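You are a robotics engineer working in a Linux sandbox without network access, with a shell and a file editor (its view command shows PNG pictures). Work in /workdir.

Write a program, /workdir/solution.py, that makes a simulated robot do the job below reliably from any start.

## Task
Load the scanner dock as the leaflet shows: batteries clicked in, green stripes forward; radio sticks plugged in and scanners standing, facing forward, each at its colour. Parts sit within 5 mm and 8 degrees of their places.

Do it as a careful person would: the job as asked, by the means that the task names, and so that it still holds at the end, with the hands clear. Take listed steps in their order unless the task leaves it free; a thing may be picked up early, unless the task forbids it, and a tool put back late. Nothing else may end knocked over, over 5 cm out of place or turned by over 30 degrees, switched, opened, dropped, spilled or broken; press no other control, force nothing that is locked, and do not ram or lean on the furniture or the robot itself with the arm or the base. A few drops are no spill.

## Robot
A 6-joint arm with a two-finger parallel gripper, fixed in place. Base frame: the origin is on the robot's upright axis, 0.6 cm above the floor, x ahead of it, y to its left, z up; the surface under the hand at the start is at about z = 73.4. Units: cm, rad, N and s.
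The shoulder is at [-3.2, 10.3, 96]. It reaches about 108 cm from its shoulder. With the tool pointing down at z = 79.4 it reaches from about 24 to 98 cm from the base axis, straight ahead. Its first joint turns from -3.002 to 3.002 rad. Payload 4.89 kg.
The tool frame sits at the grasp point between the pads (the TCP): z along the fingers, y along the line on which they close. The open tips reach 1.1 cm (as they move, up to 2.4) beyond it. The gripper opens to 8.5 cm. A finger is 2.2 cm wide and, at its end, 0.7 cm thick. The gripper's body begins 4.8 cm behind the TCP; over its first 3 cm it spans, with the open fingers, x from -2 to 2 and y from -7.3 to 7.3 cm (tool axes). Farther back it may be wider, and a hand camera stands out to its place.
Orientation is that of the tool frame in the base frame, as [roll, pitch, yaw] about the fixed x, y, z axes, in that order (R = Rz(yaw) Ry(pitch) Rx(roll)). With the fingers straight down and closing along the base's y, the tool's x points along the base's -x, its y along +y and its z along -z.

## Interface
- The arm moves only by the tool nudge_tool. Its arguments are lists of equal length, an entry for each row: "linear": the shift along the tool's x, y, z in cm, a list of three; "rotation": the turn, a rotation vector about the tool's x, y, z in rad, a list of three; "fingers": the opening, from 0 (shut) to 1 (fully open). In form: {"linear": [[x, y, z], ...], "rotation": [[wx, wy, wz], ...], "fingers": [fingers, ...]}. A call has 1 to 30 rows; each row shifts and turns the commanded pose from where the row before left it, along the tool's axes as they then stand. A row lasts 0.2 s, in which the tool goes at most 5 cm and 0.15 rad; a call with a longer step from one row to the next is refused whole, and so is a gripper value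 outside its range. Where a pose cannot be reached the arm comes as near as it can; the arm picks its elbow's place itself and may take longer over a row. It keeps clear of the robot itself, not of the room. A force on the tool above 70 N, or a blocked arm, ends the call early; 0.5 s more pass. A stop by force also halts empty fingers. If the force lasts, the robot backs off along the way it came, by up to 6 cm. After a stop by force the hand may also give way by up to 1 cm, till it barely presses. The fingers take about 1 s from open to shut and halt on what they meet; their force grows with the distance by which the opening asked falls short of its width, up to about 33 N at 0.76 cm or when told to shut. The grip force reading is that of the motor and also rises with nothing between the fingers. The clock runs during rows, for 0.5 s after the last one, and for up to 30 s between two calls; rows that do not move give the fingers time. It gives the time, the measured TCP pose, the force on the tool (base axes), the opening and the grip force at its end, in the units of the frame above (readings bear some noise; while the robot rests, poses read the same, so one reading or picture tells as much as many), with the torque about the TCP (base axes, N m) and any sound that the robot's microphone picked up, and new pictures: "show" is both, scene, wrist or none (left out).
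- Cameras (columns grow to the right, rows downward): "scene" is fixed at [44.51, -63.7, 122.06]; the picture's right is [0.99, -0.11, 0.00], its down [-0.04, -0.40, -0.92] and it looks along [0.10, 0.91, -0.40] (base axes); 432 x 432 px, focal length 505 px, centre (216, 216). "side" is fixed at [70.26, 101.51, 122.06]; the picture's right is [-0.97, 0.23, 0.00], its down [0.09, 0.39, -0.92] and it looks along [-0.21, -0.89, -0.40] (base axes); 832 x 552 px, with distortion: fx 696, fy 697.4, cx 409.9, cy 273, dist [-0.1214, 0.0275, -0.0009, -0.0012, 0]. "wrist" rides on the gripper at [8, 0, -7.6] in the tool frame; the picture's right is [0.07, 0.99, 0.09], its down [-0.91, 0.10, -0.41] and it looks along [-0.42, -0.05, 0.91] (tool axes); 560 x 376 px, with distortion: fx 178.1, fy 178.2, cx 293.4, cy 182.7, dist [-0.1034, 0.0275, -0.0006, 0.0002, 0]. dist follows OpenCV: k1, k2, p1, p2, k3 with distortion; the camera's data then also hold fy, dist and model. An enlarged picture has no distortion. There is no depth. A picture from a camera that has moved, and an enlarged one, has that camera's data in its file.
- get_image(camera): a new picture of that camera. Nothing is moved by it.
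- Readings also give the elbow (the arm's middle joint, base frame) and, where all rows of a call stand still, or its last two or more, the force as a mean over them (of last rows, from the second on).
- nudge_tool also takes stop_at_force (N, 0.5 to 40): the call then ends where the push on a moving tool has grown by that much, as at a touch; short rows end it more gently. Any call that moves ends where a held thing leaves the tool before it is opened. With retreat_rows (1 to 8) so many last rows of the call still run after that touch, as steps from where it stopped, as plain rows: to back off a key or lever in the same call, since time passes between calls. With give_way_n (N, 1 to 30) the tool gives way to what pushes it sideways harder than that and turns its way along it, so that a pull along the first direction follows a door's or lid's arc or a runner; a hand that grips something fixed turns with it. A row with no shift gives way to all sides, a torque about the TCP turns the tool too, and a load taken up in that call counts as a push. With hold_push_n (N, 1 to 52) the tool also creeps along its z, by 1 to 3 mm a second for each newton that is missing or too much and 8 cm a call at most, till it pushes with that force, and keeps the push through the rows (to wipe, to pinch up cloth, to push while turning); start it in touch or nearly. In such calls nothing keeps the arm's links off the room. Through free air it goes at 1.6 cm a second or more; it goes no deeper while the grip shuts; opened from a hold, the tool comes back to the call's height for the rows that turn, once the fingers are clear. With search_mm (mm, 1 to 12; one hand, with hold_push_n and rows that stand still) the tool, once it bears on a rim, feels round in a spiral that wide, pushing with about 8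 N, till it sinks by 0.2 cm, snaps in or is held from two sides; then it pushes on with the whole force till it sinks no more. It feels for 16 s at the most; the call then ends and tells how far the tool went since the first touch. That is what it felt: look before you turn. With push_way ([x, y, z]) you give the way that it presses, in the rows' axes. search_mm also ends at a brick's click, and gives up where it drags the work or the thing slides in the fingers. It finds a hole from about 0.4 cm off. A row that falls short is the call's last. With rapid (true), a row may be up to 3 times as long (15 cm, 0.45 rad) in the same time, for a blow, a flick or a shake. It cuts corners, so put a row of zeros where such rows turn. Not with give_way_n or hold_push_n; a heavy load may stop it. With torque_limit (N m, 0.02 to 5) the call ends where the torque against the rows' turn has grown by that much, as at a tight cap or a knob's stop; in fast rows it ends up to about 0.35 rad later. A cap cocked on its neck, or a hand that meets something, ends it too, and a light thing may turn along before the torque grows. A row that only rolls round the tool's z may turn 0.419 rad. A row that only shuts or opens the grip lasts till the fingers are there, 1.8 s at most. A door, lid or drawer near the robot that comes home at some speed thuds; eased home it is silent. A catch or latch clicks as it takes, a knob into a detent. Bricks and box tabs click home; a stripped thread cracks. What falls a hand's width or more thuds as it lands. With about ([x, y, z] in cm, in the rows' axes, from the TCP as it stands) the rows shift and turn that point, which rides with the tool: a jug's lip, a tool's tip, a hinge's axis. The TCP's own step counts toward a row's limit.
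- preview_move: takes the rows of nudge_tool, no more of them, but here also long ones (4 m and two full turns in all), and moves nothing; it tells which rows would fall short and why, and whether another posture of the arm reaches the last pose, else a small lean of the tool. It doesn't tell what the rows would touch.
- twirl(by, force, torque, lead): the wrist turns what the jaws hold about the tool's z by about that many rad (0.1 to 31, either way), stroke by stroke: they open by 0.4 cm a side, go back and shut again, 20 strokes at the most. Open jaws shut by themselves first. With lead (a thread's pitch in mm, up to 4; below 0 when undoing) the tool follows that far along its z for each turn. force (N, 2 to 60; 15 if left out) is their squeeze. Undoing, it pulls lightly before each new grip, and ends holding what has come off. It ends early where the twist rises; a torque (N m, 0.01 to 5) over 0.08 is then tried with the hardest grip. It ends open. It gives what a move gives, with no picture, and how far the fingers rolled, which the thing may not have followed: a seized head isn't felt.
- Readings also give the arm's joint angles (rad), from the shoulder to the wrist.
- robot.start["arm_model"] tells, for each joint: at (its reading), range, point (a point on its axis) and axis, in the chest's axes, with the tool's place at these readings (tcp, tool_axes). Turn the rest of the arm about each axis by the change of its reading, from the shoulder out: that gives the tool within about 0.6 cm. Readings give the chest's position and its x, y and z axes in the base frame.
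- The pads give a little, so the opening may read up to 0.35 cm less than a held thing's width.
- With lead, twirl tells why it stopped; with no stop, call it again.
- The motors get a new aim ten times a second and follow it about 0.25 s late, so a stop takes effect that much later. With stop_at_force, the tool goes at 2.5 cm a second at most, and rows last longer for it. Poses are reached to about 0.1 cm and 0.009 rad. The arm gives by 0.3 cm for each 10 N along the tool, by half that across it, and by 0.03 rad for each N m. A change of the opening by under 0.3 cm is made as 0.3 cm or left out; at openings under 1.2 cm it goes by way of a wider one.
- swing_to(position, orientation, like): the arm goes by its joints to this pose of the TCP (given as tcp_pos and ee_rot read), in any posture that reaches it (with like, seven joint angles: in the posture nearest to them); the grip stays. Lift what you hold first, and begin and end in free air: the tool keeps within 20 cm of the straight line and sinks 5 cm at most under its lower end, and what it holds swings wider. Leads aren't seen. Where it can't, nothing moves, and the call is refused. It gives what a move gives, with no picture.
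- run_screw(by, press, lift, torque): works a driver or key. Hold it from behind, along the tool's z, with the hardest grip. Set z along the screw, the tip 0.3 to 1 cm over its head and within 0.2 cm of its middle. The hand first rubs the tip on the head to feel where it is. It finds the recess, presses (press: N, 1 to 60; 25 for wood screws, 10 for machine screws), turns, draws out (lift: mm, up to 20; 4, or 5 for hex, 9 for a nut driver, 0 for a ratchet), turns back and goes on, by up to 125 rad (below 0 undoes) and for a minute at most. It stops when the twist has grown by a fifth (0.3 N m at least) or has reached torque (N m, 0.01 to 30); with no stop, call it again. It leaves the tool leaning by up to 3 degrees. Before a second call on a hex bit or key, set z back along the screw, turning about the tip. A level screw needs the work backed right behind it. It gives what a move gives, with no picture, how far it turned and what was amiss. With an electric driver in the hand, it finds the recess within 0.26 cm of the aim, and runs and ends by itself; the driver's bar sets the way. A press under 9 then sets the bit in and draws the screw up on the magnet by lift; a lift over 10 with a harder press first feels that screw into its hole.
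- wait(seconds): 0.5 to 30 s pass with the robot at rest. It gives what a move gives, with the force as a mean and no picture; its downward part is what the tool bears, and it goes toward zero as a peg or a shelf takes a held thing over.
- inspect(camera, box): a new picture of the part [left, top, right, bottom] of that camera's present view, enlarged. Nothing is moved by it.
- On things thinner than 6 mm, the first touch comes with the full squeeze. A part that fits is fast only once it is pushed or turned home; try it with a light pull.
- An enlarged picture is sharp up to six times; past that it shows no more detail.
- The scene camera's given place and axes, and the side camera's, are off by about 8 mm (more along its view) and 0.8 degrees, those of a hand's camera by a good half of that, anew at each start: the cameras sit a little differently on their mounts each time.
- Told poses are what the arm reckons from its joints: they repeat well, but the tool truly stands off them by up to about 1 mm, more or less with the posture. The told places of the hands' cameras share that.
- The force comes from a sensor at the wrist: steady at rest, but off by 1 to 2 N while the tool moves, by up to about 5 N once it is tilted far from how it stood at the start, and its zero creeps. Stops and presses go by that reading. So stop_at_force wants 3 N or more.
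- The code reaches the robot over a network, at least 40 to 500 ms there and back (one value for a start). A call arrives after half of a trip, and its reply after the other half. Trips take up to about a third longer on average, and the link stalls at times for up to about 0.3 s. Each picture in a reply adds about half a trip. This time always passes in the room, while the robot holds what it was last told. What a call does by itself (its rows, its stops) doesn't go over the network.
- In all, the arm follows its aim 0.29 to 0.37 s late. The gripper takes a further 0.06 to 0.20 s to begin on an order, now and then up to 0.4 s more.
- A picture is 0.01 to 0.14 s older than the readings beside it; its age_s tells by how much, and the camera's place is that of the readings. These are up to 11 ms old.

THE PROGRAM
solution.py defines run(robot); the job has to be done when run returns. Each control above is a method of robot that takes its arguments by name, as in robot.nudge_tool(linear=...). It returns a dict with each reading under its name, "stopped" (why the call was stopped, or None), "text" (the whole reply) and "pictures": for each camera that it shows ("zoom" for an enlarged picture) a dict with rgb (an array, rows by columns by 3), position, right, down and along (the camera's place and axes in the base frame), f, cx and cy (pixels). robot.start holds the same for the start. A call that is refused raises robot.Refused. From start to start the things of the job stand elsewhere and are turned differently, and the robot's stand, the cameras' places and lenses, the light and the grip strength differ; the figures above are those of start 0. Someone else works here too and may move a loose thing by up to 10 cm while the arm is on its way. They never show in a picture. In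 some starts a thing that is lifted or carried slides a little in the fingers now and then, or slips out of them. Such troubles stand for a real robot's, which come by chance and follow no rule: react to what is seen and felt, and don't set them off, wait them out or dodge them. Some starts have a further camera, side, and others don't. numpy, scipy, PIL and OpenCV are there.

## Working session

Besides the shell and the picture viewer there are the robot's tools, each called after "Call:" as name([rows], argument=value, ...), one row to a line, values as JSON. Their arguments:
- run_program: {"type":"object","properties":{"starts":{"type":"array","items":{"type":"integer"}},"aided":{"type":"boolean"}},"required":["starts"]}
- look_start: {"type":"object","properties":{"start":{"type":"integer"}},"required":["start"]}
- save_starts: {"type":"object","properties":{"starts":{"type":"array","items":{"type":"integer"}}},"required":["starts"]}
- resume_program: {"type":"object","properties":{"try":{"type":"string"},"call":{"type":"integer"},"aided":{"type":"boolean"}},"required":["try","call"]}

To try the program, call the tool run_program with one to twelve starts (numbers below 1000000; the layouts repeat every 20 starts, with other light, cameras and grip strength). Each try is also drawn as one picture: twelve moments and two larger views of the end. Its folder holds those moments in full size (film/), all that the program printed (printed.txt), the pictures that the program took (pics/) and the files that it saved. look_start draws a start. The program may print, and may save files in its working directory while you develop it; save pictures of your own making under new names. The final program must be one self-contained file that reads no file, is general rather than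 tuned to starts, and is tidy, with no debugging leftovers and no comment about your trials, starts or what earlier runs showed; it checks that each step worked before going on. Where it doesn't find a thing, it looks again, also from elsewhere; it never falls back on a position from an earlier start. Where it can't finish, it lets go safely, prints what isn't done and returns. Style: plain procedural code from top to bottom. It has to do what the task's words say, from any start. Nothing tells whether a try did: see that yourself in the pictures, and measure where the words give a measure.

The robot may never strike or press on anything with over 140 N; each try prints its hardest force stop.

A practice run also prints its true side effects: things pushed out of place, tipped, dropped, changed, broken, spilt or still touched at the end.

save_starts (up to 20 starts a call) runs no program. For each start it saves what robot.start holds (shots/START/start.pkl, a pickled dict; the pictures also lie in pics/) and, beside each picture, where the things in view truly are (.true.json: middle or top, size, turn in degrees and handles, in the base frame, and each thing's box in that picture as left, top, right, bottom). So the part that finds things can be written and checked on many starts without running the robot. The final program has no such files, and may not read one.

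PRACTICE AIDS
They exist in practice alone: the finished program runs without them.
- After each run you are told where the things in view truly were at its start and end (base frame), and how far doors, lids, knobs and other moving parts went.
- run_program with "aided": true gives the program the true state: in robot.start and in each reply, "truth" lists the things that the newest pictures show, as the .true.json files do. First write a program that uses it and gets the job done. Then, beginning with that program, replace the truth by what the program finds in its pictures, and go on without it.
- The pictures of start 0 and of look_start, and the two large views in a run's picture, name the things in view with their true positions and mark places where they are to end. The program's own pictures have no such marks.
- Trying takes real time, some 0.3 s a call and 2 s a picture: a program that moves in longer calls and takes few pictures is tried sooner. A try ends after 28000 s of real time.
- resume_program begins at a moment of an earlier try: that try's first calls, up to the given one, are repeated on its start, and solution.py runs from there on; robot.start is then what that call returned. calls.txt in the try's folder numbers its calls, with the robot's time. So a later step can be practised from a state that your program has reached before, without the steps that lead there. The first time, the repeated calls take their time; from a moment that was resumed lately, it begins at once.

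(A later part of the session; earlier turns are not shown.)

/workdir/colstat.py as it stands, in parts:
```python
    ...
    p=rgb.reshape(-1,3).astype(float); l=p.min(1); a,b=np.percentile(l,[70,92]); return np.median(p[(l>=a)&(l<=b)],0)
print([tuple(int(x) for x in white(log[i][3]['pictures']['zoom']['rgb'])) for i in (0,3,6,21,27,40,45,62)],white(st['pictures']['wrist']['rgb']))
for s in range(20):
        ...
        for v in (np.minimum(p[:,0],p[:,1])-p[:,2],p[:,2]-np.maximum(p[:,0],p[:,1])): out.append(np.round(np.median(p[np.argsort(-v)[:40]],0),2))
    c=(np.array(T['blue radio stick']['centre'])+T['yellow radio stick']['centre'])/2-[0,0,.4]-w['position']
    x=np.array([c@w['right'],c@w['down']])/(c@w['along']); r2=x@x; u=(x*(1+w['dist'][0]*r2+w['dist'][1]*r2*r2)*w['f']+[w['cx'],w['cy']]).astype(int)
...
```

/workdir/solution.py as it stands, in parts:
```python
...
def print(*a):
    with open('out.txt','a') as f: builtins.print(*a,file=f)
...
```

```bash
cd /workdir; cat > core.py <<'EOF'
"""Load the scanner dock: three batteries, then two radio sticks, then two scanners.

Things are found by fitting their outlines to pictures from the wrist camera. Poses are 4 x 4
matrices, lengths are in cm. A thing's frame lies in the middle of its foot, and its front is -y.
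"""
from itertools import product

import cv2
import numpy as np
from numpy.linalg import inv, norm
from scipy.spatial.transform import Rotation

X, Y, Z = np.eye(3)
DARK, YELLOW, BLUE, GREEN, LIGHT, ANY = range(6)
COLOUR_NAMES = {YELLOW: "yellow", BLUE: "blue"}
ROUGH_TABLE_HEIGHT = 74.0
FULL_OPENING = 8.5
FIXTURE_SIZES = {"dock": (32, 13.2, 3.2), "tray": (18, 12, 2.6), "holder": (18, 12, 3.4)}
POCKET_FLOOR = 0.6
POCKETS = {"battery": ("tray", [(-5.4, 3), (0, 3), (5.4, 3)]),
           "stick": ("tray", [(-3.5, -3), (3.5, -3)]),
           "scanner": ("holder", [(-4.8, 0), (4.8, 0)])}
GRIP_POINTS = {"battery": (0, 0, 4.7), "stick": (0, 0, 3.5), "scanner": (0, -1.5, 13.2)}


# ---------------------------------------------------------------- poses

def shift(offset):
    pose = np.eye(4)
    pose[:3, 3] = offset
    return pose


def turn(rotation_vector):
    pose = np.eye(4)
    pose[:3, :3] = Rotation.from_rotvec(rotation_vector).as_matrix()
    return pose


def turn_about(point, rotation_vector):
    return shift(point) @ turn(rotation_vector) @ shift(-np.asarray(point))


def apply(pose, points):
    return np.asarray(points) @ pose[:3, :3].T + pose[:3, 3]


def rotation_of(pose):
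    return Rotation.from_matrix(pose[:3, :3]).as_rotvec()


def heading(vector):
    return np.arctan2(vector[1], vector[0])


def unit(vectors):
    return vectors / (norm(vectors, axis=-1, keepdims=True) + 1e-12)


def hand_down(yaw, pitch=0.0):
    """The tool pointing down with its camera towards yaw; a negative pitch lowers the camera."""
    return turn(yaw * Z) @ turn(np.pi * X) @ turn(pitch * Y)


# ---------------------------------------------------------------- models of the things

def stations(half_length):
    count = int(np.clip(3 + 5 * half_length, 3, 12))
    return half_length * np.linspace(-0.85, 0.85, count)


def solid(centre, size, colour, radius=0.0):
    """A box with rounded edges. An edge sample holds point, direction, two normals, radius, colour."""
    centre, half, axes = np.array(centre, float), np.array(size) / 2, np.eye(3)
    core, edges = half - radius, []
    for axis, sign_a, sign_b in product(range(3), (-1, 1), (-1, 1)):
        a, b = sign_a * axes[axis - 2], sign_b * axes[axis - 1]
        for along in stations(core[axis]):
            edges.append([*(centre + (a + b) * core + along * axes[axis]), *axes[axis], *a, *b, radius, colour])
    return {"centre": centre, "half": half, "radius": radius, "colour": colour, "edges": np.array(edges)}


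def mark(centre, size, colour, normal):
    """Edge samples of a flat rectangle on a face."""
    half, axes, edges = np.array(size) / 2, np.eye(3), []
    first, second = np.flatnonzero(half)
    for (axis, other), sign in product([(first, second), (second, first)], (-1, 1)):
        outward = sign * axes[other]
        for along in stations(half[axis]):
            edges.append([*(centre + outward * half + along * axes[axis]), *axes[axis], *normal, *outward, 0, colour])
    return np.array(edges)


def shapes_of(kind, colour):
    """The solids and marks of a kind of thing; the first solid is its main body."""
    if kind == "battery":
        return [solid((0, 0, 3.3), (3.6, 2, 6.6), DARK, 0.23)], [mark((0, -1.01, 5.26), (3, 0, 1.75), GREEN, -Y)]
    if kind == "stick":
        return ([solid((0, 0, 2.9), (2, 1.1, 4), colour, 0.25), solid((0, 0, 0.45), (1.2, 0.45, 0.9), ANY, 0.1)],
                [mark((0, 0.565 * side, 4.03), (1.6, 0, 0.74), ANY, side * Y) for side in (-1, 1)])
    if kind == "scanner":
        return ([solid((0, -1.93, 13.5), (5.4, 9, 4.6), colour, 1.5), solid((0, -6, 13.5), (5.6, 1.4, 4.8), DARK, 0.6),
                 solid((0, 0, 1.8), (4, 4.8, 3.6), DARK, 0.6),
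                 dict(solid((0, -0.5, 7.4), (3.4, 4.4, 7.6), DARK), edges=np.zeros((0, 14)))],
                [mark((0, -6.72, 13.5), (4, 0, 2.4), ANY, -Y), mark((0, 0.82, 15.86), (1.6, 0.7, 0), ANY, Z)])
    size = FIXTURE_SIZES[kind]
    if kind != "dock":
        return [solid((0, 0, size[2] / 2), size, DARK)], []
    solids, marks = [dict(solid((0, 0, size[2] / 2), size, LIGHT, 0.6), edges=np.zeros((0, 14)))], []
    for side, tint in ((-1, YELLOW), (1, BLUE)):
        solids.append(solid((12.4 * side, 2.2, 4.9), (5.35, 6.15, 3.4), tint))
        marks.append(mark((5.5 * side, -3.6, 3.23), (4, 3.2, 0), tint, Z))
        marks.append(mark((5.5 * side, -3.6, 3.23), (2.6, 2, 0), LIGHT, Z))
    for x in (-5.4, 0, 5.4):
        solids.append(solid((x, 3.2, 4.5), (4.6, 3.02, 2.6), DARK))
        marks.append(mark((x, 1.67, 4.39), (2.4, 0, 0.87), GREEN, -Y))
    return solids, marks


def new_thing(name, kind, colour=DARK, pose=np.eye(4), stands_in=None):
    solids, marks = shapes_of(kind, colour)
    return {"name": name, "kind": kind, "colour": colour, "pose": pose, "stands_in": stands_in,
            "solids": solids, "marks": marks}


def hand_boxes(opening):
    """Opposite corners, in the tool frame, of boxes around fingers, links, body, camera and wrist."""
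    tip, inner = finger_reach(opening), opening / 2
    finger = [[(-1.1, inner, tip - 3.8), (1.1, inner + 0.75, tip)],
              [(-0.8, inner + 0.7, tip - 4.0), (0.8, inner + 1.5, tip - 0.5)],
              [(-2, inner, tip - 5.5), (2, inner + 2.6, tip - 3.5)],
              [(-2, inner, -9), (2, min(inner + 4.2, 7.3), tip - 5.5)]]
    body = [[(-2, -4, -7.8), (2, 4, -4.8)], [(-6.2, -3.9, -19), (3.9, 3.9, -7.6)],
            [(6.3, -2, -11.5), (11, 2, -7.7)], [(-6, -6, -30), (6, 6, -19)]]
    return np.concatenate([finger, np.multiply(finger, (1, -1, 1)), body])


def finger_reach(opening):
    return np.interp(opening, (0, 2, 5.4, 7, FULL_OPENING), (2.4, 2.35, 2.0, 1.6, 1.1))


def boxes_of(thing, inset=0.0):
    return np.array([[s["centre"] + sign * (s["half"] - inset * (0.05 + s["radius"])) for sign in (-1, 1)]
                     for s in thing["solids"]])


def box_points(boxes, count=2):
    """A grid of points through each of the boxes."""
    shares = np.array(list(product(np.linspace(0, 1, count), repeat=3)))
    return (boxes[:, :1] + shares * (boxes[:, 1:] - boxes[:, :1])).reshape(-1, 3)


def middle(thing):
    return apply(thing["pose"], thing["solids"][0]["centre"])


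def contents(job, fixture):
    return [thing for thing in job["things"].values() if thing["stands_in"] == fixture["name"]]


def set_pose(job, thing, pose):
    """Note a thing's new pose; what stands in it goes along."""
    change = pose @ inv(thing["pose"])
    for moved in [thing, *contents(job, thing)]:
        moved["pose"] = change @ moved["pose"]


# ---------------------------------------------------------------- moving the arm

def tool_pose(reading):
    pose = shift(reading["tcp_pos"])
    pose[:3, :3] = Rotation.from_euler("xyz", reading["ee_rot"]).as_matrix()
    return pose


def arm_dimensions(start):
    model = start["arm_model"]
    point, axis = np.array(model["point"]), np.array(model["axis"])
    return {"base": point[0] + start["chest position"],
            "offset": (point[5] - point[0]) @ axis[1],
            "span": sum(norm(np.cross(point[b] - point[a], axis[1])) for a, b in ((1, 3), (3, 4))),
            "wrist": abs((point[6] - point[5]) @ axis[5]),
            "hand": (model["tcp"] - point[5]) @ axis[6]}


def posture(job, pose):
    """For a tool pose: how far the arm could still stretch, the last joint's angle, the sideways lean."""
    arm, rot = job["arm"], pose[:3, :3]
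    wrist = pose[:3, 3] - arm["hand"] * rot[:, 2] - arm["base"]
    swing = heading(wrist) - np.arcsin(min(arm["offset"] / norm(wrist[:2]), 1))
    across = turn(swing * Z)[:3, 1]
    link = unit(np.cross(rot[:, 2], across))
    spare = arm["span"] - norm(np.cross(wrist - arm["wrist"] * link, across))
    return spare, np.arctan2(link @ rot[:, 1], -link @ rot[:, 0]), abs(rot[:, 2] @ across)


def reachable(job, pose):
    spare, roll, lean = posture(job, pose)
    return spare > 1.0 and abs(roll) < 2.85 and lean < 0.9


def within_reach(job, pose):
    """The pose, drawn towards the robot as far as the arm's length demands."""
    inward = -unit((pose[:3, 3] - job["arm"]["base"]) * (1, 1, 0))
    for _ in range(60):
        if posture(job, pose)[0] > 1.0:
            break
        pose = shift(0.5 * inward) @ pose
    return pose


def run_rows(job, poses, **options):
    """Take the tool through the poses, one row each, and keep track of what it holds."""
    steps = [inv(a) @ b for a, b in zip([job["tool"], *poses], poses)]
    reply = job["robot"].nudge_tool(linear=[step[:3, 3].tolist() for step in steps],
                                    rotation=[rotation_of(step).tolist() for step in steps],
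                                    fingers=[job["opening"] / FULL_OPENING] * len(steps), **options)
    job["tool"], job["width"] = tool_pose(reply), reply["width"]
    part = job["held"]
    if part:
        part["pose"] = job["tool"] @ part["in_hand"]
        if reply["width"] < part["gripped_width"] - 0.4 or "left the tool" in (reply["stopped"] or ""):
            job["held"] = None
            raise RuntimeError("it slipped out of the fingers")
    return reply


def line(job, start, goal, pace):
    """Poses along a straight line, turning the way round that the last joint allows."""
    yaw, goal_yaw = heading(start[:3, 1]), heading(goal[:3, 1])
    lean = turn(-yaw * Z) @ turn(rotation_of(start))
    tipping = rotation_of(inv(lean) @ turn(-goal_yaw * Z) @ goal)
    spin = goal_yaw - yaw
    spin -= 2 * np.pi * np.round((spin + posture(job, goal)[1] - posture(job, start)[1]) / (2 * np.pi))
    way = goal[:3, 3] - start[:3, 3]
    count = int(max(norm(way) / pace, (abs(spin) + norm(tipping)) / 0.13)) + 1
    return [shift(start[:3, 3] + share * way) @ turn((yaw + share * spin) * Z) @ lean @ turn(share * tipping)
            for share in np.arange(1, count + 1) / count]


def move(job, goal, pace=4.0):
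    """Go straight to the goal through free air."""
    for _ in range(6):
        poses = line(job, job["tool"], goal, pace)
        reply = run_rows(job, poses[:30])
        if reply["stopped"]:
            raise RuntimeError("the arm was " + reply["stopped"])
        if len(poses) <= 30 and norm(job["tool"][:3, 3] - goal[:3, 3]) < 0.5:
            return
    raise RuntimeError("the arm did not reach its goal")


def feel_towards(job, goal, force):
    """Go slowly to the goal; tell whether something was touched on the way."""
    return bool(run_rows(job, line(job, job["tool"], goal, 2.0), stop_at_force=force)["stopped"])


def set_fingers(job, opening):
    job["opening"] = min(opening, FULL_OPENING)
    run_rows(job, [job["tool"]] * 2)


def hang(job, pose):
    """How far the hand and its load reach below the TCP."""
    points = box_points(hand_boxes(job["width"]))
    if job["held"]:
        points = np.vstack([points, apply(job["held"]["in_hand"], box_points(boxes_of(job["held"])))])
    return max(2.4, -(points @ pose[2, :3]).min())


def skyline(job, start, end):
    """The height of the tallest thing near the way between two points."""
    way, top = np.linspace(start[:2], end[:2], 20), job["table"]
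    for thing in job["things"].values():
        if thing is not job["held"]:
            points = apply(thing["pose"], box_points(boxes_of(thing), 3))
            near = norm(points[:, None, :2] - way, axis=2).min(axis=1) < 13
            top = points[near, 2].max(initial=top)
    return top


def travel(job, goal):
    """Rise above all that is in the way, cross over with the hand upright, and come down to the goal."""
    start = job["tool"]
    upright = [shift(pose[:3, 3]) @ hand_down(heading(pose[:3, 1]) + np.pi / 2) for pose in (start, goal)]
    stops = [start, goal] if norm(rotation_of(inv(start) @ goal)) < 0.3 else [start, *upright, goal]
    height = skyline(job, start[:3, 3], goal[:3, 3]) + 2.5 + max(hang(job, pose) for pose in stops)
    for pose in stops:
        stop = within_reach(job, shift(max(height - pose[2, 3], 0) * Z) @ pose)
        change = inv(job["tool"]) @ stop
        if norm(change[:3, 3]) > 0.5 or norm(rotation_of(change)) > 0.05:
            move(job, stop)
    if norm(job["tool"][:3, 3] - goal[:3, 3]) > 0.2:
        move(job, goal)


# ---------------------------------------------------------------- pictures

def camera_pose(picture):
    pose = shift(picture["position"])
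    axes = np.column_stack([picture["right"], picture["down"], picture["along"]])
    pose[:3, :3] = Rotation.from_matrix(axes).as_matrix()
    return pose


def white_of(rgb):
    """The colour of the pale table, against which all other colours are judged."""
    pixels = rgb.reshape(-1, 3).astype(np.float32)
    level = pixels.min(axis=1)
    low, high = np.percentile(level, (70, 92))
    return np.median(pixels[(level >= low) & (level <= high)], axis=0)


def ramp(values, zero, one):
    return np.clip((values - zero) / (one - zero), 0, 1)


def colour_maps(image):
    """How well each pixel fits each of the colours, from 0 to 1."""
    red, green, blue = np.moveaxis(image, 2, 0)
    level = image.max(axis=2) + 0.05
    maps = np.ones((ANY + 1, *level.shape), np.float32)
    maps[YELLOW] = ramp((np.minimum(red, 1.2 * green) - blue) / level, 0.2, 0.35)
    maps[BLUE] = ramp((blue - np.maximum(red, green)) / level, 0.14, 0.25)
    maps[GREEN] = ramp((green - np.maximum(red, blue)) / level, 0.08, 0.18)
    maps[DARK] = ramp(level, 0.8, 0.6) * ramp(np.ptp(image, axis=2) / level, 0.36, 0.22)
    maps[LIGHT] = 1 - maps[:LIGHT].max(axis=0)
    return maps


def develop(job, picture):
    """Turn an enlarged wrist picture into a view that things can be fitted to."""
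    image = cv2.GaussianBlur(picture["rgb"].astype(np.float32), (0, 0), 0.8) / job["white"]
    return {"image": image, "colours": colour_maps(cv2.GaussianBlur(image, (0, 0), 0.8)),
            "grain": np.median(norm(image[:, 2:] - image[:, :-2], axis=2)),
            "camera": camera_pose(picture), "f": picture["f"],
            "centre": np.array([picture["cx"], picture["cy"]]) - 0.5,
            "tool": job["tool"], "width": job["width"]}


def look(job, point, radius):
    """A view of what lies within about that radius of the point."""
    lens = job["lens"]
    seen = apply(inv(job["tool"] @ job["mount"]), point)
    ray = seen[:2] / seen[2]
    k1, k2 = lens.get("dist", (0, 0))[:2]
    pixel = ray * (1 + k1 * (ray @ ray) + k2 * (ray @ ray) ** 2) * lens["f"] + (lens["cx"], lens["cy"])
    size = np.array(lens["rgb"].shape[1::-1])
    half = size * np.clip(radius / seen[2] * lens["f"] / size[1], 0.09, 0.45)
    pixel = np.clip(pixel, half, size - half)
    box = np.concatenate([pixel - half, pixel + half]).round().astype(int).tolist()
    return develop(job, job["robot"].inspect(camera="wrist", box=box)["pictures"]["zoom"])


def vantage(job, point, yaws, height, side=0.0, pitches=(0, -0.3, -0.6)):
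    """A tool pose that far above the point, from which the camera sees it clear of the fingers."""
    spot = shift((0.25 * height - 6, -side, -height))
    yaws = [*yaws, heading(job["arm"]["base"] - point)]
    poses = [shift(point) @ hand_down(yaw, pitch) @ spot for pitch in pitches for yaw in yaws]
    good = [pose for pose in poses if reachable(job, pose) and overhang(job, pose) < 2]
    return good[0] if good else within_reach(job, poses[-1])


def look_from(job, pose, point, radius):
    travel(job, pose)
    return look(job, point, radius)


# ---------------------------------------------------------------- fitting models to views

def project(job, view, points):
    seen = apply(inv(view["camera"] @ job["mount_error"]), points)
    return seen[..., :2] / np.maximum(seen[..., 2:], 0.1) * view["f"] + view["centre"]


def read(image, pixels):
    index = np.clip(np.rint(pixels).astype(int), 0, np.array(image.shape[1::-1]) - 1)
    return image[index[..., 1], index[..., 0]]


def read_colour(view, pixels, colours):
    index = np.clip(np.rint(pixels).astype(int), 0, np.array(view["image"].shape[1::-1]) - 1)
    return view["colours"][colours, index[..., 1], index[..., 0]]


def in_picture(view, pixels):
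    return ((pixels > 3) & (pixels < np.array(view["image"].shape[1::-1]) - 4)).all(axis=-1)


def hidden(points, eye, pose, boxes):
    """Which of the points lie behind one of the boxes, as seen from the eye."""
    back = inv(pose)
    points = apply(back, points)[:, None, None]
    shares = (boxes - points) / (apply(back, eye) - points + 1e-9)
    enter, leave = shares.min(axis=2).max(axis=2), shares.max(axis=2).min(axis=2)
    return (np.minimum(leave, 0.8) > np.maximum(enter, 0)).any(axis=1)


def outline(thing, eye, soft_edges):
    """Points on the edges of a thing that face the eye: place, direction, outward way and colour within."""
    rot, eye = thing["pose"][:3, :3], apply(inv(thing["pose"]), eye)
    edges = np.vstack([s["edges"] for s in thing["solids"]] + thing["marks"])
    flat = np.arange(len(edges)) >= sum(len(s["edges"]) for s in thing["solids"])
    point, along, a, b, radius = edges[:, :3], edges[:, 3:6], edges[:, 6:9], edges[:, 9:12], edges[:, 12]
    over_a, over_b = ((eye - point) * a).sum(axis=1), ((eye - point) * b).sum(axis=1)
    sees_a, sees_b = over_a > radius, over_b > radius
    graze = np.arccos(np.minimum(radius / np.hypot(over_a, over_b), 1))
    angle = np.where(sees_a & sees_b, np.pi / 4, np.arctan2(over_b, over_a) + np.where(sees_a, graze, -graze))
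    angle = np.where(flat, np.pi / 2, angle)[:, None]
    outward = np.cos(angle) * a + np.sin(angle) * b
    shown = np.where(soft_edges | (radius == 0), sees_a | sees_b, sees_a ^ sees_b)
    shown = np.where(flat, over_a > 0.2 * norm(eye - point, axis=1), shown)
    point = apply(thing["pose"], point + radius[:, None] * outward)
    return np.column_stack([point, along @ rot.T, outward @ rot.T, edges[:, 13]])[shown]


def visible_edges(job, view, group, soft_edges=False):
    """The outline of a group of things, less what is hidden: points, their normals in the picture, colours."""
    eye = (view["camera"] @ job["mount_error"])[:3, 3]
    edges = np.vstack([outline(thing, eye, soft_edges) for thing in group])
    edges = edges[in_picture(view, project(job, view, edges[:, :3]))]
    edges = edges[~hidden(edges[:, :3], eye, view["tool"], hand_boxes(view["width"] + 0.1))]
    for thing in {**job["things"], **{thing["name"]: thing for thing in group}}.values():
        edges = edges[~hidden(edges[:, :3], eye, thing["pose"], boxes_of(thing, 0.45))]
    pixels = project(job, view, edges[:, :3])
    normals = unit(project(job, view, edges[:, :3] + 0.01 * edges[:, 3:6]) - pixels)[:, ::-1] * (1, -1)
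    outward = project(job, view, edges[:, :3] + 0.01 * edges[:, 6:9]) - pixels
    normals[(normals * outward).sum(axis=1) < 0] *= -1
    return edges[:, :3], normals, edges[:, 9].astype(int)


def edge_gaps(job, view, thing, reach):
    """Points of a thing's outline, their normals, and how many pixels off the pictured edge lies (or nan)."""
    points, normals, colours = visible_edges(job, view, [thing])
    if not len(points):
        return points, normals, np.zeros(0)
    reach = max(3, round(reach * view["f"] / norm(points.mean(axis=0) - view["camera"][:3, 3])))
    steps = np.arange(-reach - 3, reach + 3.1, 0.5)
    grid = project(job, view, points)[:, None] + steps[:, None] * normals[:, None]
    sideways = normals[:, None, ::-1] * (1, -1)
    profile = np.mean([cv2.remap(view["image"], (grid + k * sideways).astype(np.float32), None, cv2.INTER_LINEAR,
                                 borderMode=cv2.BORDER_REPLICATE) for k in (-3, -1.5, 0, 1.5, 3)], axis=0)
    slope = norm(profile[:, 7:-3] - profile[:, 3:-7], axis=2)
    before, here, after = slope[:, :-2], slope[:, 1:-1], slope[:, 2:]
    fit = read_colour(view, grid, colours[:, None])
    inside, outside, steps = fit[:, :-12], fit[:, 12:], steps[6:-6]
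    peak = (here >= before) & (here > after) & (here > max(1.5 * view["grain"], 0.02)) & (inside > 0.4)
    merit = peak * np.sqrt(here) * inside * (1 - 0.6 * outside) * np.exp(-(steps / reach) ** 2)
    best = np.arange(len(points)), merit.argmax(axis=1)
    bend = np.minimum(before[best] - 2 * here[best] + after[best], -1e-6)
    gaps = steps[best[1]] + 0.25 * (before[best] - after[best]) / bend
    return points, normals, np.where(merit[best] > 0, gaps, np.nan)


def support(job, thing, views):
    """The share of a thing's outline that the views bear out."""
    gaps = np.concatenate([edge_gaps(job, view, thing, 0)[2] for view in views])
    return (np.abs(gaps) < 1.6).sum() / (len(gaps) + 4)


def edge_equations(job, view, thing, reach):
    """How each gap shrinks as the thing moves (own axes) and as the camera moves, and the gaps."""
    points, normals, gaps = edge_gaps(job, view, thing, reach)
    found = ~np.isnan(gaps)
    points, normals, gaps = points[found], normals[found], gaps[found]
    camera = view["camera"] @ job["mount_error"]
    seen = apply(inv(camera), points)
    scale = view["f"] / seen[:, 2:]
    pull = np.column_stack([normals, -(normals * seen[:, :2]).sum(axis=1) / seen[:, 2]]) * scale
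    own_pull = pull @ camera[:3, :3].T @ thing["pose"][:3, :3]
    lever = (points - middle(thing)) @ thing["pose"][:3, :3]
    return np.column_stack([own_pull, np.cross(lever, own_pull), -pull, -np.cross(seen, pull), gaps, scale])


def refine(job, thing, views, spread, reach=0.4, mount_spread=(1e-6,) * 6):
    """Fit a thing's pose to the views. The spread says how far it may shift and turn along its own axes."""
    stiffness = 1 / np.square([*spread, *mount_spread])
    pivot, moved = thing["solids"][0]["centre"], np.zeros(12)
    for reach in np.geomspace(reach, 0.06, 7):
        table = np.vstack([edge_equations(job, view, thing, reach) for view in views])
        slopes, gaps, tolerance = table[:, :12], table[:, 12], np.maximum(0.3 * reach * table[:, 13], 0.7)
        step = np.zeros(12)
        for _ in range(8):
            weighted = slopes.T / (1 + ((gaps - slopes @ step) / tolerance) ** 2) / tolerance ** 2
            step = np.linalg.solve(weighted @ slopes + np.diag(stiffness), weighted @ gaps - stiffness * moved)
        moved += step
        set_pose(job, thing, thing["pose"] @ shift(step[:3]) @ turn_about(pivot, step[3:6]))
        job["mount_error"] = job["mount_error"] @ shift(step[6:9]) @ turn(step[9:])
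    return support(job, thing, views)


def rough_scores(job, group, views, offsets, slack):
    """How well the views match the group when it is shifted by each offset, give or take the slack."""
    total, count = np.zeros(len(offsets)), 8
    for view in views:
        points, normals, colours = visible_edges(job, view, group, soft_edges=True)
        margin = normals * max(1.5, slack * view["f"] / norm(middle(group[0]) - view["camera"][:3, 3]))
        pixels = project(job, view, points + offsets[:, None])
        inside, outside = read(view["image"], pixels - margin), read(view["image"], pixels + margin)
        contrast = ramp(norm(inside - outside, axis=2) / (norm(inside, axis=2) + 0.1), 0.03, 0.25)
        total += (contrast * read_colour(view, pixels - margin, colours)).sum(axis=1)
        count += len(points)
    return total / count


def placed(group, change):
    return [dict(thing, pose=change @ thing["pose"]) for thing in group]


def detect(job, group, views, centre, radius, step):
    """Slide and spin a group of things over the area; give the best matches as (score, change of pose)."""
    probes = [(apply(thing["pose"], s["centre"]), s["colour"], s["half"].min())
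              for thing in group for s in thing["solids"][:1 if thing["kind"] in POCKETS else None]
              if s["colour"] < GREEN]
    probes.sort(key=lambda probe: -probe[1])
    pivot = probes[0][0]
    ticks = np.arange(-radius, radius + step / 2, step)
    spots = np.array([(centre[0] + x, centre[1] + y, pivot[2]) for x, y in product(ticks, ticks)])
    masks = [[colour_mask(view, colour, size, centre) for view in views] for _, colour, size in probes]
    for view, mask in zip(views, masks[0]):
        spots = spots[read(mask, project(job, view, spots)) > 0]
    corners = np.vstack([apply(thing["pose"], box_points(boxes_of(thing))) for thing in group])
    turns = int(np.clip(4 * norm((corners - pivot)[:, :2], axis=1).max() / step, 16, 200))
    matches = []
    for yaw in np.linspace(0, 2 * np.pi, turns, endpoint=False):
        spin, left = turn(yaw * Z) @ shift(-pivot), spots
        for (point, _, _), probe_masks in zip(probes[1:], masks[1:]):
            for view, mask in zip(views, probe_masks):
                left = left[read(mask, project(job, view, left + apply(spin, point))) > 0]
        tiles = np.floor(left[:, :2] / 6) @ (1, 1000)
        for tile in np.unique(tiles):
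            near = left[tiles == tile]
            seed = near.mean(axis=0)
            scores = rough_scores(job, placed(group, shift(seed) @ spin), views, near - seed, 0.7 * step)
            matches.append((scores.max(), shift(near[scores.argmax()]) @ spin))
    return sorted(matches, key=lambda match: -match[0])


def colour_mask(view, colour, size, place):
    """Where the view shows the colour, with gaps of about that size filled in."""
    width = 2 * int(1.5 * size * view["f"] / norm(place - view["camera"][:3, 3])) + 1
    mask = (view["colours"][colour] > 0.5).astype(np.uint8)
    mask = cv2.morphologyEx(mask, cv2.MORPH_CLOSE, np.ones((width, width), np.uint8))
    return np.pad(mask[1:-1, 1:-1], 1)


# ---------------------------------------------------------------- finding the dock, tray and holder

FLAT_ON_TABLE = (1, 1, 0.05, 0.002, 0.002, 0.1)
AT_ANY_HEIGHT = (1, 1, 2, 0.001, 0.001, 0.1)


def stocked(job, kind):
    """The ways in which a fixture may be filled, each as a group of things."""
    if kind in job["things"]:
        return [[job["things"][kind], *contents(job, job["things"][kind])]]
    fixture, groups = new_thing(kind, kind, pose=shift(job["table"] * Z)), []
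    for colours in ((YELLOW, BLUE), (BLUE, YELLOW))[:1 if kind == "dock" else 2]:
        group = [fixture]
        for part_kind, (home, pockets) in POCKETS.items():
            for number, pocket in enumerate(pockets if home == kind else []):
                colour = DARK if part_kind == "battery" else colours[number]
                name = f"{COLOUR_NAMES[colour]} {part_kind}" if colour != DARK else f"battery {number + 1}"
                group.append(new_thing(name, part_kind, colour, fixture["pose"] @ shift((*pocket, POCKET_FLOOR)), kind))
        groups.append(group)
    return groups


def find_fixture(job, kind, view, centre):
    """Look for a fixture with its contents in a wide view, and note them if they are there."""
    matches = []
    for group in stocked(job, kind):
        bare = [dict(thing, marks=[]) if thing["kind"] in POCKETS else thing for thing in group]
        matches += [(score, change, group) for score, change in detect(job, bare, [view], centre, 40, 0.5)[:1]]
    if not matches:
        return False
    score, change, group = max(matches, key=lambda match: match[0])
    trial = placed(group, change)
    trial_job = dict(job, things={**job["things"], **{thing["name"]: thing for thing in trial}})
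    if score < 0.35 or refine(trial_job, trial[0], [view], FLAT_ON_TABLE if job["calibrated"] else AT_ANY_HEIGHT, 1.0) < 0.5:
        return False
    for thing, found in zip(group, trial):
        thing["pose"] = found["pose"]
        job["things"][thing["name"]] = thing
    return True


def survey(job, kinds):
    """Look over the table from high up, from one place after another, until these fixtures are found."""
    base, missing = job["arm"]["base"] * (1, 1, 0), list(kinds)
    known = job["things"].get(kinds[0], job["things"].get("dock"))
    first = heading((known["pose"] if known else job["tool"])[:3, 3] - base)
    for radius, swing in product((74, 62), (0, -0.4, 0.4, -0.8, 0.8, -1.2, 1.2, -1.6, 1.6)):
        bearing = np.clip(first, -1.1, 1.1) + swing
        if abs(bearing) < 1.25:
            centre = base + apply(turn(bearing * Z), (radius, 0, job["table"]))
            pose = vantage(job, centre, [bearing + np.pi], 38, pitches=[(54 - radius) / 60])
            view = look_from(job, pose, centre, 25)
            missing = [kind for kind in missing if not find_fixture(job, kind, view, centre)]
            if not missing:
                return
    raise RuntimeError("could not find the " + " and the ".join(missing))


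def calibrate(job):
    """View the dock from several sides to learn the table's height and how the camera truly sits."""
    dock = job["things"]["dock"]
    centre = apply(dock["pose"], (0, 0, 4))
    yaw = heading(job["arm"]["base"] - centre)
    views = [look_from(job, vantage(job, centre, [yaw + swing], height, pitches=[pitch]), centre, 11)
             for swing, height, pitch in ((0, 28, 0), (1.5, 15, 0), (0, 15, -0.5), (0, 12, 0), (-1.7, 15, 0))]
    job["mount_error"] = np.eye(4)
    for reach in (1.2, 0.3):
        refine(job, dock, views, AT_ANY_HEIGHT, reach, mount_spread=(0.5, 0.5, 0.5, 0.01, 0.01, 0.01))
    job["table"] = dock["pose"][2, 3]
    job["calibrated"] = min(support(job, dock, [view]) for view in views) > 0.5


def find_everything(job):
    for _ in range(3):
        survey(job, ["dock"])
        calibrate(job)
        if job["calibrated"]:
            break
    else:
        raise RuntimeError("the views of the dock do not agree")
    survey(job, ["tray", "holder"])
    dock, tray, holder = (job["things"][kind]["pose"][:3, 3] for kind in FIXTURE_SIZES)
    behind = unit(np.cross(holder - tray, Z))
    behind *= np.sign(behind @ (dock - job["arm"]["base"]))
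    job["leaflet"] = (dock + 10 * behind, unit(behind - 0.5 * Z))


# ---------------------------------------------------------------- finding a part

def upright(part):
    return part["pose"][2, 2] > 0.98


def fit_part(job, part, views):
    """Fit a part near its noted pose, and settle which way round it is. Tell whether it is there."""
    trial = dict(part, marks=[] if part["kind"] == "battery" else part["marks"])
    ticks = np.arange(-0.8, 0.81, 0.2)
    offsets = np.array(list(product(ticks, ticks, [0])))
    scores = rough_scores(job, [trial], views, offsets, 0.15) - 0.03 * norm(offsets, axis=1)
    trial["pose"] = shift(offsets[scores.argmax()]) @ trial["pose"]
    spread = (0.3, 0.3, 0.2, 0.02, 0.02, 0.1) if upright(part) else (0.3, 0.3, 0.3, 0.1, 0.1, 0.1)
    refine(job, trial, views, spread)
    flips = {"battery": (0 * Z, Z, X, Y), "stick": (0 * Z, X), "scanner": (0 * Z,)}[part["kind"]]
    turned = [dict(part, pose=trial["pose"] @ turn_about(part["solids"][0]["centre"], np.pi * axis)) for axis in flips]
    trial = max(turned, key=lambda thing: support(job, thing, views))
    if refine(job, trial, views, spread, 0.15) < 0.5:
        return False
    part["pose"] = trial["pose"]
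    part["front_known"] = part["kind"] != "battery" or shows_stripe(job, part, views)
    return True


def shows_stripe(job, battery, views):
    rim = battery["marks"][0][:, :3]
    points = apply(battery["pose"], 0.85 * rim + 0.15 * rim.mean(axis=0))
    facing = [view for view in views if apply(inv(battery["pose"]), view["camera"][:3, 3])[1] < -1]
    return any(read_colour(view, project(job, view, points), GREEN).mean() > 0.5 for view in facing)


def examine(job, part):
    """View a part closely from two sides and measure its pose. Tell whether it is there."""
    point = apply(part["pose"], GRIP_POINTS[part["kind"]])
    inward = heading(job["arm"]["base"] - point)
    if part["kind"] == "scanner":
        yaws, height, side, radius = [inward], 11, 5, 7
    else:
        yaw = heading(part["pose"][:3, 0])
        yaws, height, side, radius = sorted([yaw, yaw + np.pi], key=lambda a: -np.cos(a - inward)), 9, 9, 5
    views = [look_from(job, vantage(job, point, yaws, height, sign * side), point, radius) for sign in (-1, 1)]
    return fit_part(job, part, views)


def find_part(job, part):
    if examine(job, part):
        return
    if part["stands_in"]:
        survey(job, [part["stands_in"]])
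        if examine(job, part):
            return
    raise RuntimeError("could not find it")


# ---------------------------------------------------------------- choosing a grip

def overhang(job, pose):
    """How far the hand reaches into the space behind the row of things, where the leaflet leans."""
    if not job["leaflet"]:
        return 0.0
    foot, normal = job["leaflet"]
    return max(0.0, ((apply(pose, box_points(hand_boxes(4.0)[4:])) - foot) @ normal).max())


def collides(job, part, pose, openings):
    """Whether the hand at this pose would meet the table or any thing but the part."""
    points = apply(pose, np.vstack([box_points(hand_boxes(opening), 5) for opening in openings]))
    if points[:, 2].min() < job["table"] + 0.1:
        return True
    for thing in job["things"].values():
        if thing is not part:
            boxes, local = boxes_of(thing), apply(inv(thing["pose"]), points)[:, None]
            if ((local > boxes[:, 0] - 0.1) & (local < boxes[:, 1] + 0.1)).all(axis=2).any():
                return True
    return False


def grips(part):
    """Ways to hold a part: cost, the tool's pose in the part's frame, and the width between the pads."""
    half = part["solids"][0]["half"]
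    for quarter, pitch in product(range(4), np.radians(np.arange(-90, 91, 15))):
        width = 2 * half[1 - quarter % 2]
        if width < FULL_OPENING - 1:
            pose = shift(GRIP_POINTS[part["kind"]]) @ hand_down(quarter * np.pi / 2, pitch)
            cost = 6 * abs(pitch) + 4 * (width > 2 * half[:2].min())
            yield cost, pose @ shift((1 - finger_reach(width)) * Z), width


def plan(job, part, targets):
    """The easiest grip by which the part can be taken and brought to one of the targets."""
    options = []
    for (grip_cost, grip, width), target in product(grips(part), targets):
        ends = [part["pose"] @ grip, target_pose(job, target) @ grip]
        if all(end[2, 2] < -0.45 and reachable(job, end) and reachable(job, shift(5 * Z) @ end) for end in ends):
            strain = sum(0.1 * posture(job, end)[1] ** 2 + overhang(job, end) + 8 * (1 + end[2, 2]) for end in ends)
            options.append((grip_cost + target["cost"] + strain, grip, width, target, ends))
    for _, grip, width, target, ends in sorted(options, key=lambda option: option[0]):
        for margin in (2.4, 1.2):
            if not any(collides(job, part, end, (width, width + margin)) for end in ends):
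                return grip, width, width + margin, target
    raise RuntimeError("there is no way to grip it")


def target_pose(job, target):
    return job["things"][target["fixture"]]["pose"] @ target["place"]


def seat_targets(part):
    """Where a part belongs in the dock. A stick fits either way round."""
    side = -1 if part["colour"] == YELLOW else 1
    if part["kind"] == "battery":
        places, depth = [shift((part["slot"], 3.2, 3.2))], 2.6
    elif part["kind"] == "stick":
        places, depth = [shift((5.5 * side, -3.6, 2.3)) @ turn(way * np.pi / 2 * Z) for way in (-1, 1)], 0.9
    else:
        places, depth = [shift((12.4 * side, 2.2, 3.2))], 3.4
    return [{"fixture": "dock", "place": place, "depth": depth, "cost": 0, "final": True} for place in places]


def resting_targets(job, part):
    """Where a part can wait for a better grip."""
    if part["kind"] == "scanner":
        seat = seat_targets(part)[0]
        return [dict(seat, place=seat["place"] @ turn(np.pi * Z), cost=12, final=False)]
    return []


# ---------------------------------------------------------------- taking and placing

def pick(job, part, grip, width, opening):
    """Grip the part and draw it straight up."""
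    job["opening"] = min(opening, FULL_OPENING)
    travel(job, shift(4.5 * Z) @ part["pose"] @ grip)
    view = look(job, middle(part), part["solids"][0]["half"].max() + 2)
    if refine(job, part, [view], (0.03, 0.03, 0.02, 0.003, 0.003, 0.01), 0.2) < 0.35:
        raise RuntimeError("it is no longer where it was seen")
    goal = part["pose"] @ grip
    if feel_towards(job, goal, 10) and norm(job["tool"][:3, 3] - goal[:3, 3]) > 0.4:
        raise RuntimeError("the fingers met something on the way down")
    set_fingers(job, 0.0)
    if abs(job["width"] - width) > 0.45:
        set_fingers(job, opening)
        raise RuntimeError("the fingers did not close on it properly")
    part["in_hand"], part["gripped_width"] = between_pads(part, inv(job["tool"]) @ part["pose"]), job["width"]
    job["held"] = part
    move(job, shift(5 * Z) @ job["tool"], pace=1.5)


def between_pads(part, in_hand):
    """The nearest pose in which the part lies flat and centred between the pads."""
    axis = in_hand[:3, np.abs(in_hand[1, :3]).argmax()]
    centre = apply(in_hand, part["solids"][0]["centre"])
    return shift(-centre[1] * Y) @ turn_about(centre, np.cross(axis * np.sign(axis[1]), Y)) @ in_hand


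def check_grip(job):
    """Measure how the part now sits in the fingers, as it may have slid. Give the view."""
    part, tool = job["held"], job["tool"]
    view = look(job, middle(part), part["solids"][0]["half"].max() + 2)
    slides = np.array(list(product(np.arange(-0.4, 0.41, 0.1), [0], np.arange(-1.0, 2.01, 0.1))))
    offsets, options = slides[:, :1] * tool[:3, 0] - slides[:, 2:] * Z, []
    for angle in np.radians((0, -3, 3, -6, 6, -10, 10, -15, 15)):
        swing = turn_about(apply(part["pose"], GRIP_POINTS[part["kind"]]), angle * tool[:3, 1])
        scores = rough_scores(job, placed([part], swing), [view], offsets, 0.08)
        scores -= np.abs(slides) @ (0.15, 0, 0.02) + 0.5 * abs(angle)
        options.append((scores.max(), shift(offsets[scores.argmax()]) @ swing))
    to_own_axes = np.abs(part["in_hand"][:3, :3].T)
    spread = (*(to_own_axes @ (0.04, 0.05, 0.3)), *(to_own_axes @ (0.003, 0.015, 0.003)))
    trials = [dict(part), *placed([part], max(options, key=lambda option: option[0])[1])]
    shares = [refine(job, trial, [view], spread, 0.2) for trial in trials]
    if max(shares) > 0.35:
        part["pose"] = trials[int(shares[1] > shares[0] + 0.03)]["pose"]
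        part["in_hand"] = inv(tool) @ part["pose"]
    return view


def hover(job, target):
    """Bring the held part over the target, and measure both afresh from there."""
    part, fixture = job["held"], job["things"][target["fixture"]]
    for _ in range(3):
        goal = target_pose(job, target)
        aside = -4 * goal[:3, 1] if part["kind"] == "battery" else 0 * Z
        travel(job, shift((target["depth"] + 3) * Z + aside) @ goal @ inv(part["in_hand"]))
        close = check_grip(job)
        wide = look(job, (goal[:3, 3] + middle(fixture)) / 2, 9)
        trial = dict(fixture, name="trial")
        if refine(dict(job, things={**job["things"], fixture["name"]: trial}), trial, [wide, close], FLAT_ON_TABLE) > 0.55:
            set_pose(job, fixture, trial["pose"])
            return
        survey(job, [target["fixture"]])
    raise RuntimeError("lost sight of the " + target["fixture"])


def height_over(job, target):
    return job["held"]["pose"][2, 3] - target_pose(job, target)[2, 3]


def push(job, forces):
    """Press straight down, harder step by step, until a click is heard."""
    for force in forces:
        reply = run_rows(job, [job["tool"]] * 4, hold_push_n=force, push_way=(-job["tool"][2, :3]).tolist())
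        if any(sound in str(reply.get("heard")) for sound in ("snap", "click")):
            return True
    return False


def insert(job, target):
    """Lower the held part into the target. Where it catches on the rim, lift it and try beside that."""
    part, depth = job["held"], target["depth"]
    clicks = target["final"] and part["kind"] != "scanner"
    nudge = {"stick": 0.09, "battery": 0.15, "scanner": 0.25}[part["kind"]]
    for along, across in ((0, 0), (0, 0), (1, 0), (-1, 0), (0, 1), (0, -1), (2, 0), (-2, 0), (0, 2), (0, -2)):
        sideways = job["tool"][:3, 1]
        aim = shift(nudge * (along * np.cross(Z, sideways) + across * sideways)) @ target_pose(job, target)
        goal = aim @ inv(part["in_hand"])
        if height_over(job, target) > depth + 2:
            move(job, shift((depth + 2) * Z) @ goal)
        for _ in range(3):
            start = shift((depth + 0.7) * Z) @ goal
            move(job, start, pace=1.0)
            if norm((job["tool"] - start)[:2, 3]) < 0.03:
                break
        feel_towards(job, shift(-0.4 * Z) @ goal, 6)
        if clicks and push(job, [12]):
            return True
        if height_over(job, target) > (depth - 0.33 if clicks else 0.25):
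            check_grip(job)
        if height_over(job, target) < (depth - 0.33 if clicks else 0.25):
            return clicks and job["tool"][2, 2] < -0.95 and push(job, (20, 28, 36, 44, 50))
    raise RuntimeError("it would not go in")


def let_go(job, opening):
    """Take the load off the part, open the fingers and rise clear of it."""
    job["held"] = None
    set_fingers(job, opening)
    move(job, shift(5 * Z) @ job["tool"], pace=1.5)


def seat_error(job, part):
    """How far a part is from its seat: distance and angle."""
    errors = [inv(target_pose(job, target)) @ part["pose"] for target in seat_targets(part)]
    return min(((norm(error[:3, 3]), norm(rotation_of(error))) for error in errors), key=lambda error: error[1])


def is_seated(job, part):
    distance, angle = seat_error(job, part)
    return distance < 0.3 and angle < np.radians(6) and part["front_known"]


def load(job, part):
    """Bring one part to its seat. Tell whether it was seen to sit there."""
    for _ in range(6):
        try:
            find_part(job, part)
            if is_seated(job, part):
                return True
            targets = resting_targets(job, part) + (seat_targets(part) if part["front_known"] else [])
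            grip, width, opening, target = plan(job, part, targets)
            home = part["pose"], part["stands_in"]
            try:
                part["stands_in"] = None
                pick(job, part, grip, width, opening)
                hover(job, target)
                part["clicked"] = insert(job, target)
            except RuntimeError:
                if not job["held"]:
                    part["pose"], part["stands_in"] = home
                raise
            part["pose"], part["stands_in"] = target_pose(job, target), target["fixture"]
            let_go(job, opening)
        except RuntimeError as trouble:
            print(f"{part['name']}: {trouble}")
            if job["held"]:
                return False
            job["opening"] = FULL_OPENING
    return False


def run(robot):
    start = robot.start
    lens, tool = start["pictures"]["wrist"], tool_pose(start)
    job = {"robot": robot, "arm": arm_dimensions(start), "tool": tool, "width": start["width"],
           "opening": FULL_OPENING, "held": None, "lens": lens, "white": white_of(lens["rgb"]),
           "mount": inv(tool) @ camera_pose(lens), "mount_error": np.eye(4), "calibrated": False,
           "table": ROUGH_TABLE_HEIGHT, "things": {}, "leaflet": None}
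    find_everything(job)
    for kind in POCKETS:
        parts = [thing for thing in job["things"].values() if thing["kind"] == kind]
        parts.sort(key=lambda part: norm(middle(part) - job["arm"]["base"]))
        for part, slot in zip(parts, (0, -5.4, 5.4)):
            part["slot"] = slot
            print(part["name"], "done" if load(job, part) else "NOT DONE")
EOF
cat > dev.py <<'EOF'


# ======== dev wrapper
import pickle as _pk, time as _time, traceback as _tb
_D={'pics':[], 'truth':{}, 'job':None,'t':0}
def _log(*a):
    with open('out.txt','a') as f: print('%6.1f'%_D['t'],*a,file=f)
_KNOWN=('t:','tcp_pos','ee_rot','ft_force','mean force','wrist_torque','width','grip_force','joint','elbow','chest')
_TN={'dock':'scanner dock','tray':'battery holder','holder':'scanner holder','yellow stick':'yellow radio stick','blue stick':'blue radio stick','yellow scanner':'yellow stocktake scanner','blue scanner':'blue stocktake scanner'}
_TC={'dock':(0,0,3.3),'tray':(0,0,1.3),'holder':(0,0,1.7),'stick':(0,0,2.45),'battery':(0,0,3.3),'scanner':(0,-2.08,7.95)}
def _err(th):
    c=apply(th['pose'],_TC[th['kind']]); s='%s yaw %.1f tilt %.1f'%(np.round(c,2),np.degrees(heading(th['pose'][:3,0])),np.degrees(np.arccos(min(1,th['pose'][2,2]))))
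    ts=[t for t in _D['truth'] if t['name']==_TN.get(th['name'],'scanner battery')]
    if not ts: return s
    t=min(ts,key=lambda t:norm(c-t['centre']))
    return s+' ERR %s yaw %.1f truetilt %s'%(np.round(c-t['centre'],2),(np.degrees(heading(th['pose'][:3,0]))-t['yaw']+180)%360-180,t['tilt'])
def _wrap(name,after=None,before=None):
    f=globals()[name]
    def g(*a,**k):
        if before: before(*a,**k)
        r=f(*a,**k)
        if after: after(r,*a,**k)
        return r
    globals()[name]=g
def _snapshot(job):
    j={k:v for k,v in job.items() if k not in('robot','lens','things','held')}
    j['things']={n:{k:v for k,v in t.items() if k not in('solids','marks')} for n,t in job['things'].items()}
    j['held']=job['held']['name'] if job['held'] else None
    return j
def _a_rows(r,job,poses,**k):
    _D['t']=r['t']
    x=[('TOUCH' if 'as much as was asked' in l else l) for l in r['text'].split('\n') if not l.startswith(_KNOWN)]
    if x or 'hold_push_n' in k: _log('      rows',{a:b for a,b in k.items() if a!='push_way'},r['tcp_pos'],r['ft_force'],r['width'],x, 'h=%.2f'%height_over(job,_D['target']) if job['held'] and 'target' in _D else '')
_wrap('run_rows',_a_rows)
_wrap('develop',lambda r,job,p:_D['pics'].append((p,_snapshot(job),_D['truth'])))
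_wrap('refine',lambda r,job,th,views,*a,**k:_D.setdefault('sup',[]).append(round(float(r),2)))
def _sup(): return 'pic%d sup%s'%(len(_D['pics'])-1,_D.pop('sup',[]))
_wrap('detect',lambda r,job,g,*a:_D.setdefault('det',[]).append(round(float(r[0][0]),2) if r else None))
_wrap('find_fixture',lambda r,job,kind,*a:_log('find',kind,r,_D.pop('det',[]),_sup(),_err(job['things'][kind]) if r else ''))
_wrap('calibrate',lambda r,job:_log('calib',job['calibrated'],_sup(),np.round(job['mount_error'][:3,3],2),np.round(rotation_of(job['mount_error']),4),_err(job['things']['dock'])))
_wrap('examine',lambda r,job,p:_log('examine',p['name'],r,p.get('front_known'),_sup(),_err(p),'seat %.2f %.3f'%seat_error(job,p)))
_wrap('plan',lambda r,job,p,t:_log('   plan pitch %.0f width %.1f open %.1f'%(np.degrees(np.arcsin(np.clip(r[0][2,0],-1,1))),r[1],r[2]),r[3]['fixture'],r[3]['final'],[np.round([*posture(job,e),overhang(job,e)],1).tolist() for e in (p['pose']@r[0],target_pose(job,r[3])@r[0])]))
def _ih(p): return '%s %s'%(np.round(p['in_hand'][:3,3],2),np.round(np.degrees(p['in_hand'][:2,2]),1))
_wrap('pick',lambda r,job,p,*a:_log('   picked',_sup(),job['width'],_ih(p)))
_wrap('check_grip',lambda r,job:_log('   grip',_sup(),_ih(job['held']),_err(job['held'])))
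_wrap('hover',lambda r,job,t:_log('   hover',_sup(),_err(job['things'][t['fixture']]) if t['fixture'] in job['things'] else ''),lambda job,t:_D.update(target=t))
_wrap('insert',lambda r,job,t:_log('   inserted',r))
_run=run
def run(robot):
    class R:
        start=robot.start; Refused=robot.Refused
        def __getattr__(s,n):
            def f(**k):
                r=getattr(robot,n)(**k)
                if r.get('truth'): _D['truth']=r['truth']
                return r
            return f
    t=_time.process_time()
    try: _run(R())
    except Exception: _log(_tb.format_exc()); print('CRASH')
    _log('cpu',_time.process_time()-t)
    _pk.dump(_D['pics'],open('views.pkl','wb'))
EOF
cat core.py dev.py > solution.py; python3 -c "import solution"; df -h /workdir | tail -1
```

```text
/dev/vda        252G  1.8G   80G   3% /
```

Call:
run_program(starts=[3], aided=true)

```text
start 3: the program ran to its end; ended at 611 s after 334 calls; force stops 0; side effects: none; picture: runs/008_start3/film.png
truly, at the start (base frame, cm): scanner dock middle [69.3, 12.9, 77.7], turned -78.0 degrees; yellow stocktake scanner middle [72.3, 38.6, 82.9], turned -97.0 degrees; blue stocktake scanner middle [73.5, 48.1, 82.9], turned -97.0 degrees; scanner battery middle [71.5, -12.1, 78.3], turned 101.0 degrees; scanner battery middle [72.2, -17.4, 78.3], turned -83.0 degrees; scanner battery middle [72.9, -22.8, 78.3], turned 97.0 degrees; yellow radio stick middle [66.7, -21.7, 77.4], turned 97.0 degrees; blue radio stick middle [65.8, -14.7, 77.4], turned 97.0 degrees; battery holder middle [69.2, -17.8, 75.7], turned -83.0 degrees
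truly, at the end (base frame, cm): scanner dock middle [69.3, 12.9, 77.7], turned -78.0 degrees; yellow stocktake scanner middle [66.9, 25.0, 85.5], turned -78.0 degrees; blue stocktake scanner middle [72.1, 0.8, 85.5], turned -78.0 degrees; scanner battery middle [71.4, -12.1, 78.3], turned 100.0 degrees; scanner battery middle [71.3, 18.9, 80.9], turned -78.0 degrees; scanner battery middle [72.8, -22.8, 78.3], turned 97.0 degrees; yellow radio stick middle [64.6, 17.5, 79.1], turned -168.0 degrees; blue radio stick middle [66.9, 6.8, 79.2], turned -168.0 degrees; scanner dock leaflet middle [93.1, 1.9, 87.7], turned -89.0 degrees; battery holder middle [69.1, -17.8, 75.7], turned -83.0 degrees
battery 1: there is no way to grip it
battery 1: there is no way to grip it
battery 1: there is no way to grip it
battery 1: there is no way to grip it
battery 1: there is no way to grip it
battery 1: there is no way to grip it
battery 1 NOT DONE
battery 2: there is no way to grip it
battery 2: there is no way to grip it
battery 2: there is no way to grip it
battery 2: there is no way to grip it
battery 2: there is no way to grip it
battery 2 NOT DONE
battery 3: there is no way to grip it
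battery 3: there is no way to grip it
battery 3: there is no way to grip it
battery 3: there is no way to grip it
battery 3: there is no way to grip it
battery 3: there is no way to grip it
battery 3 NOT DONE
blue stick done
yellow stick done
yellow scanner done
blue scanner done
```

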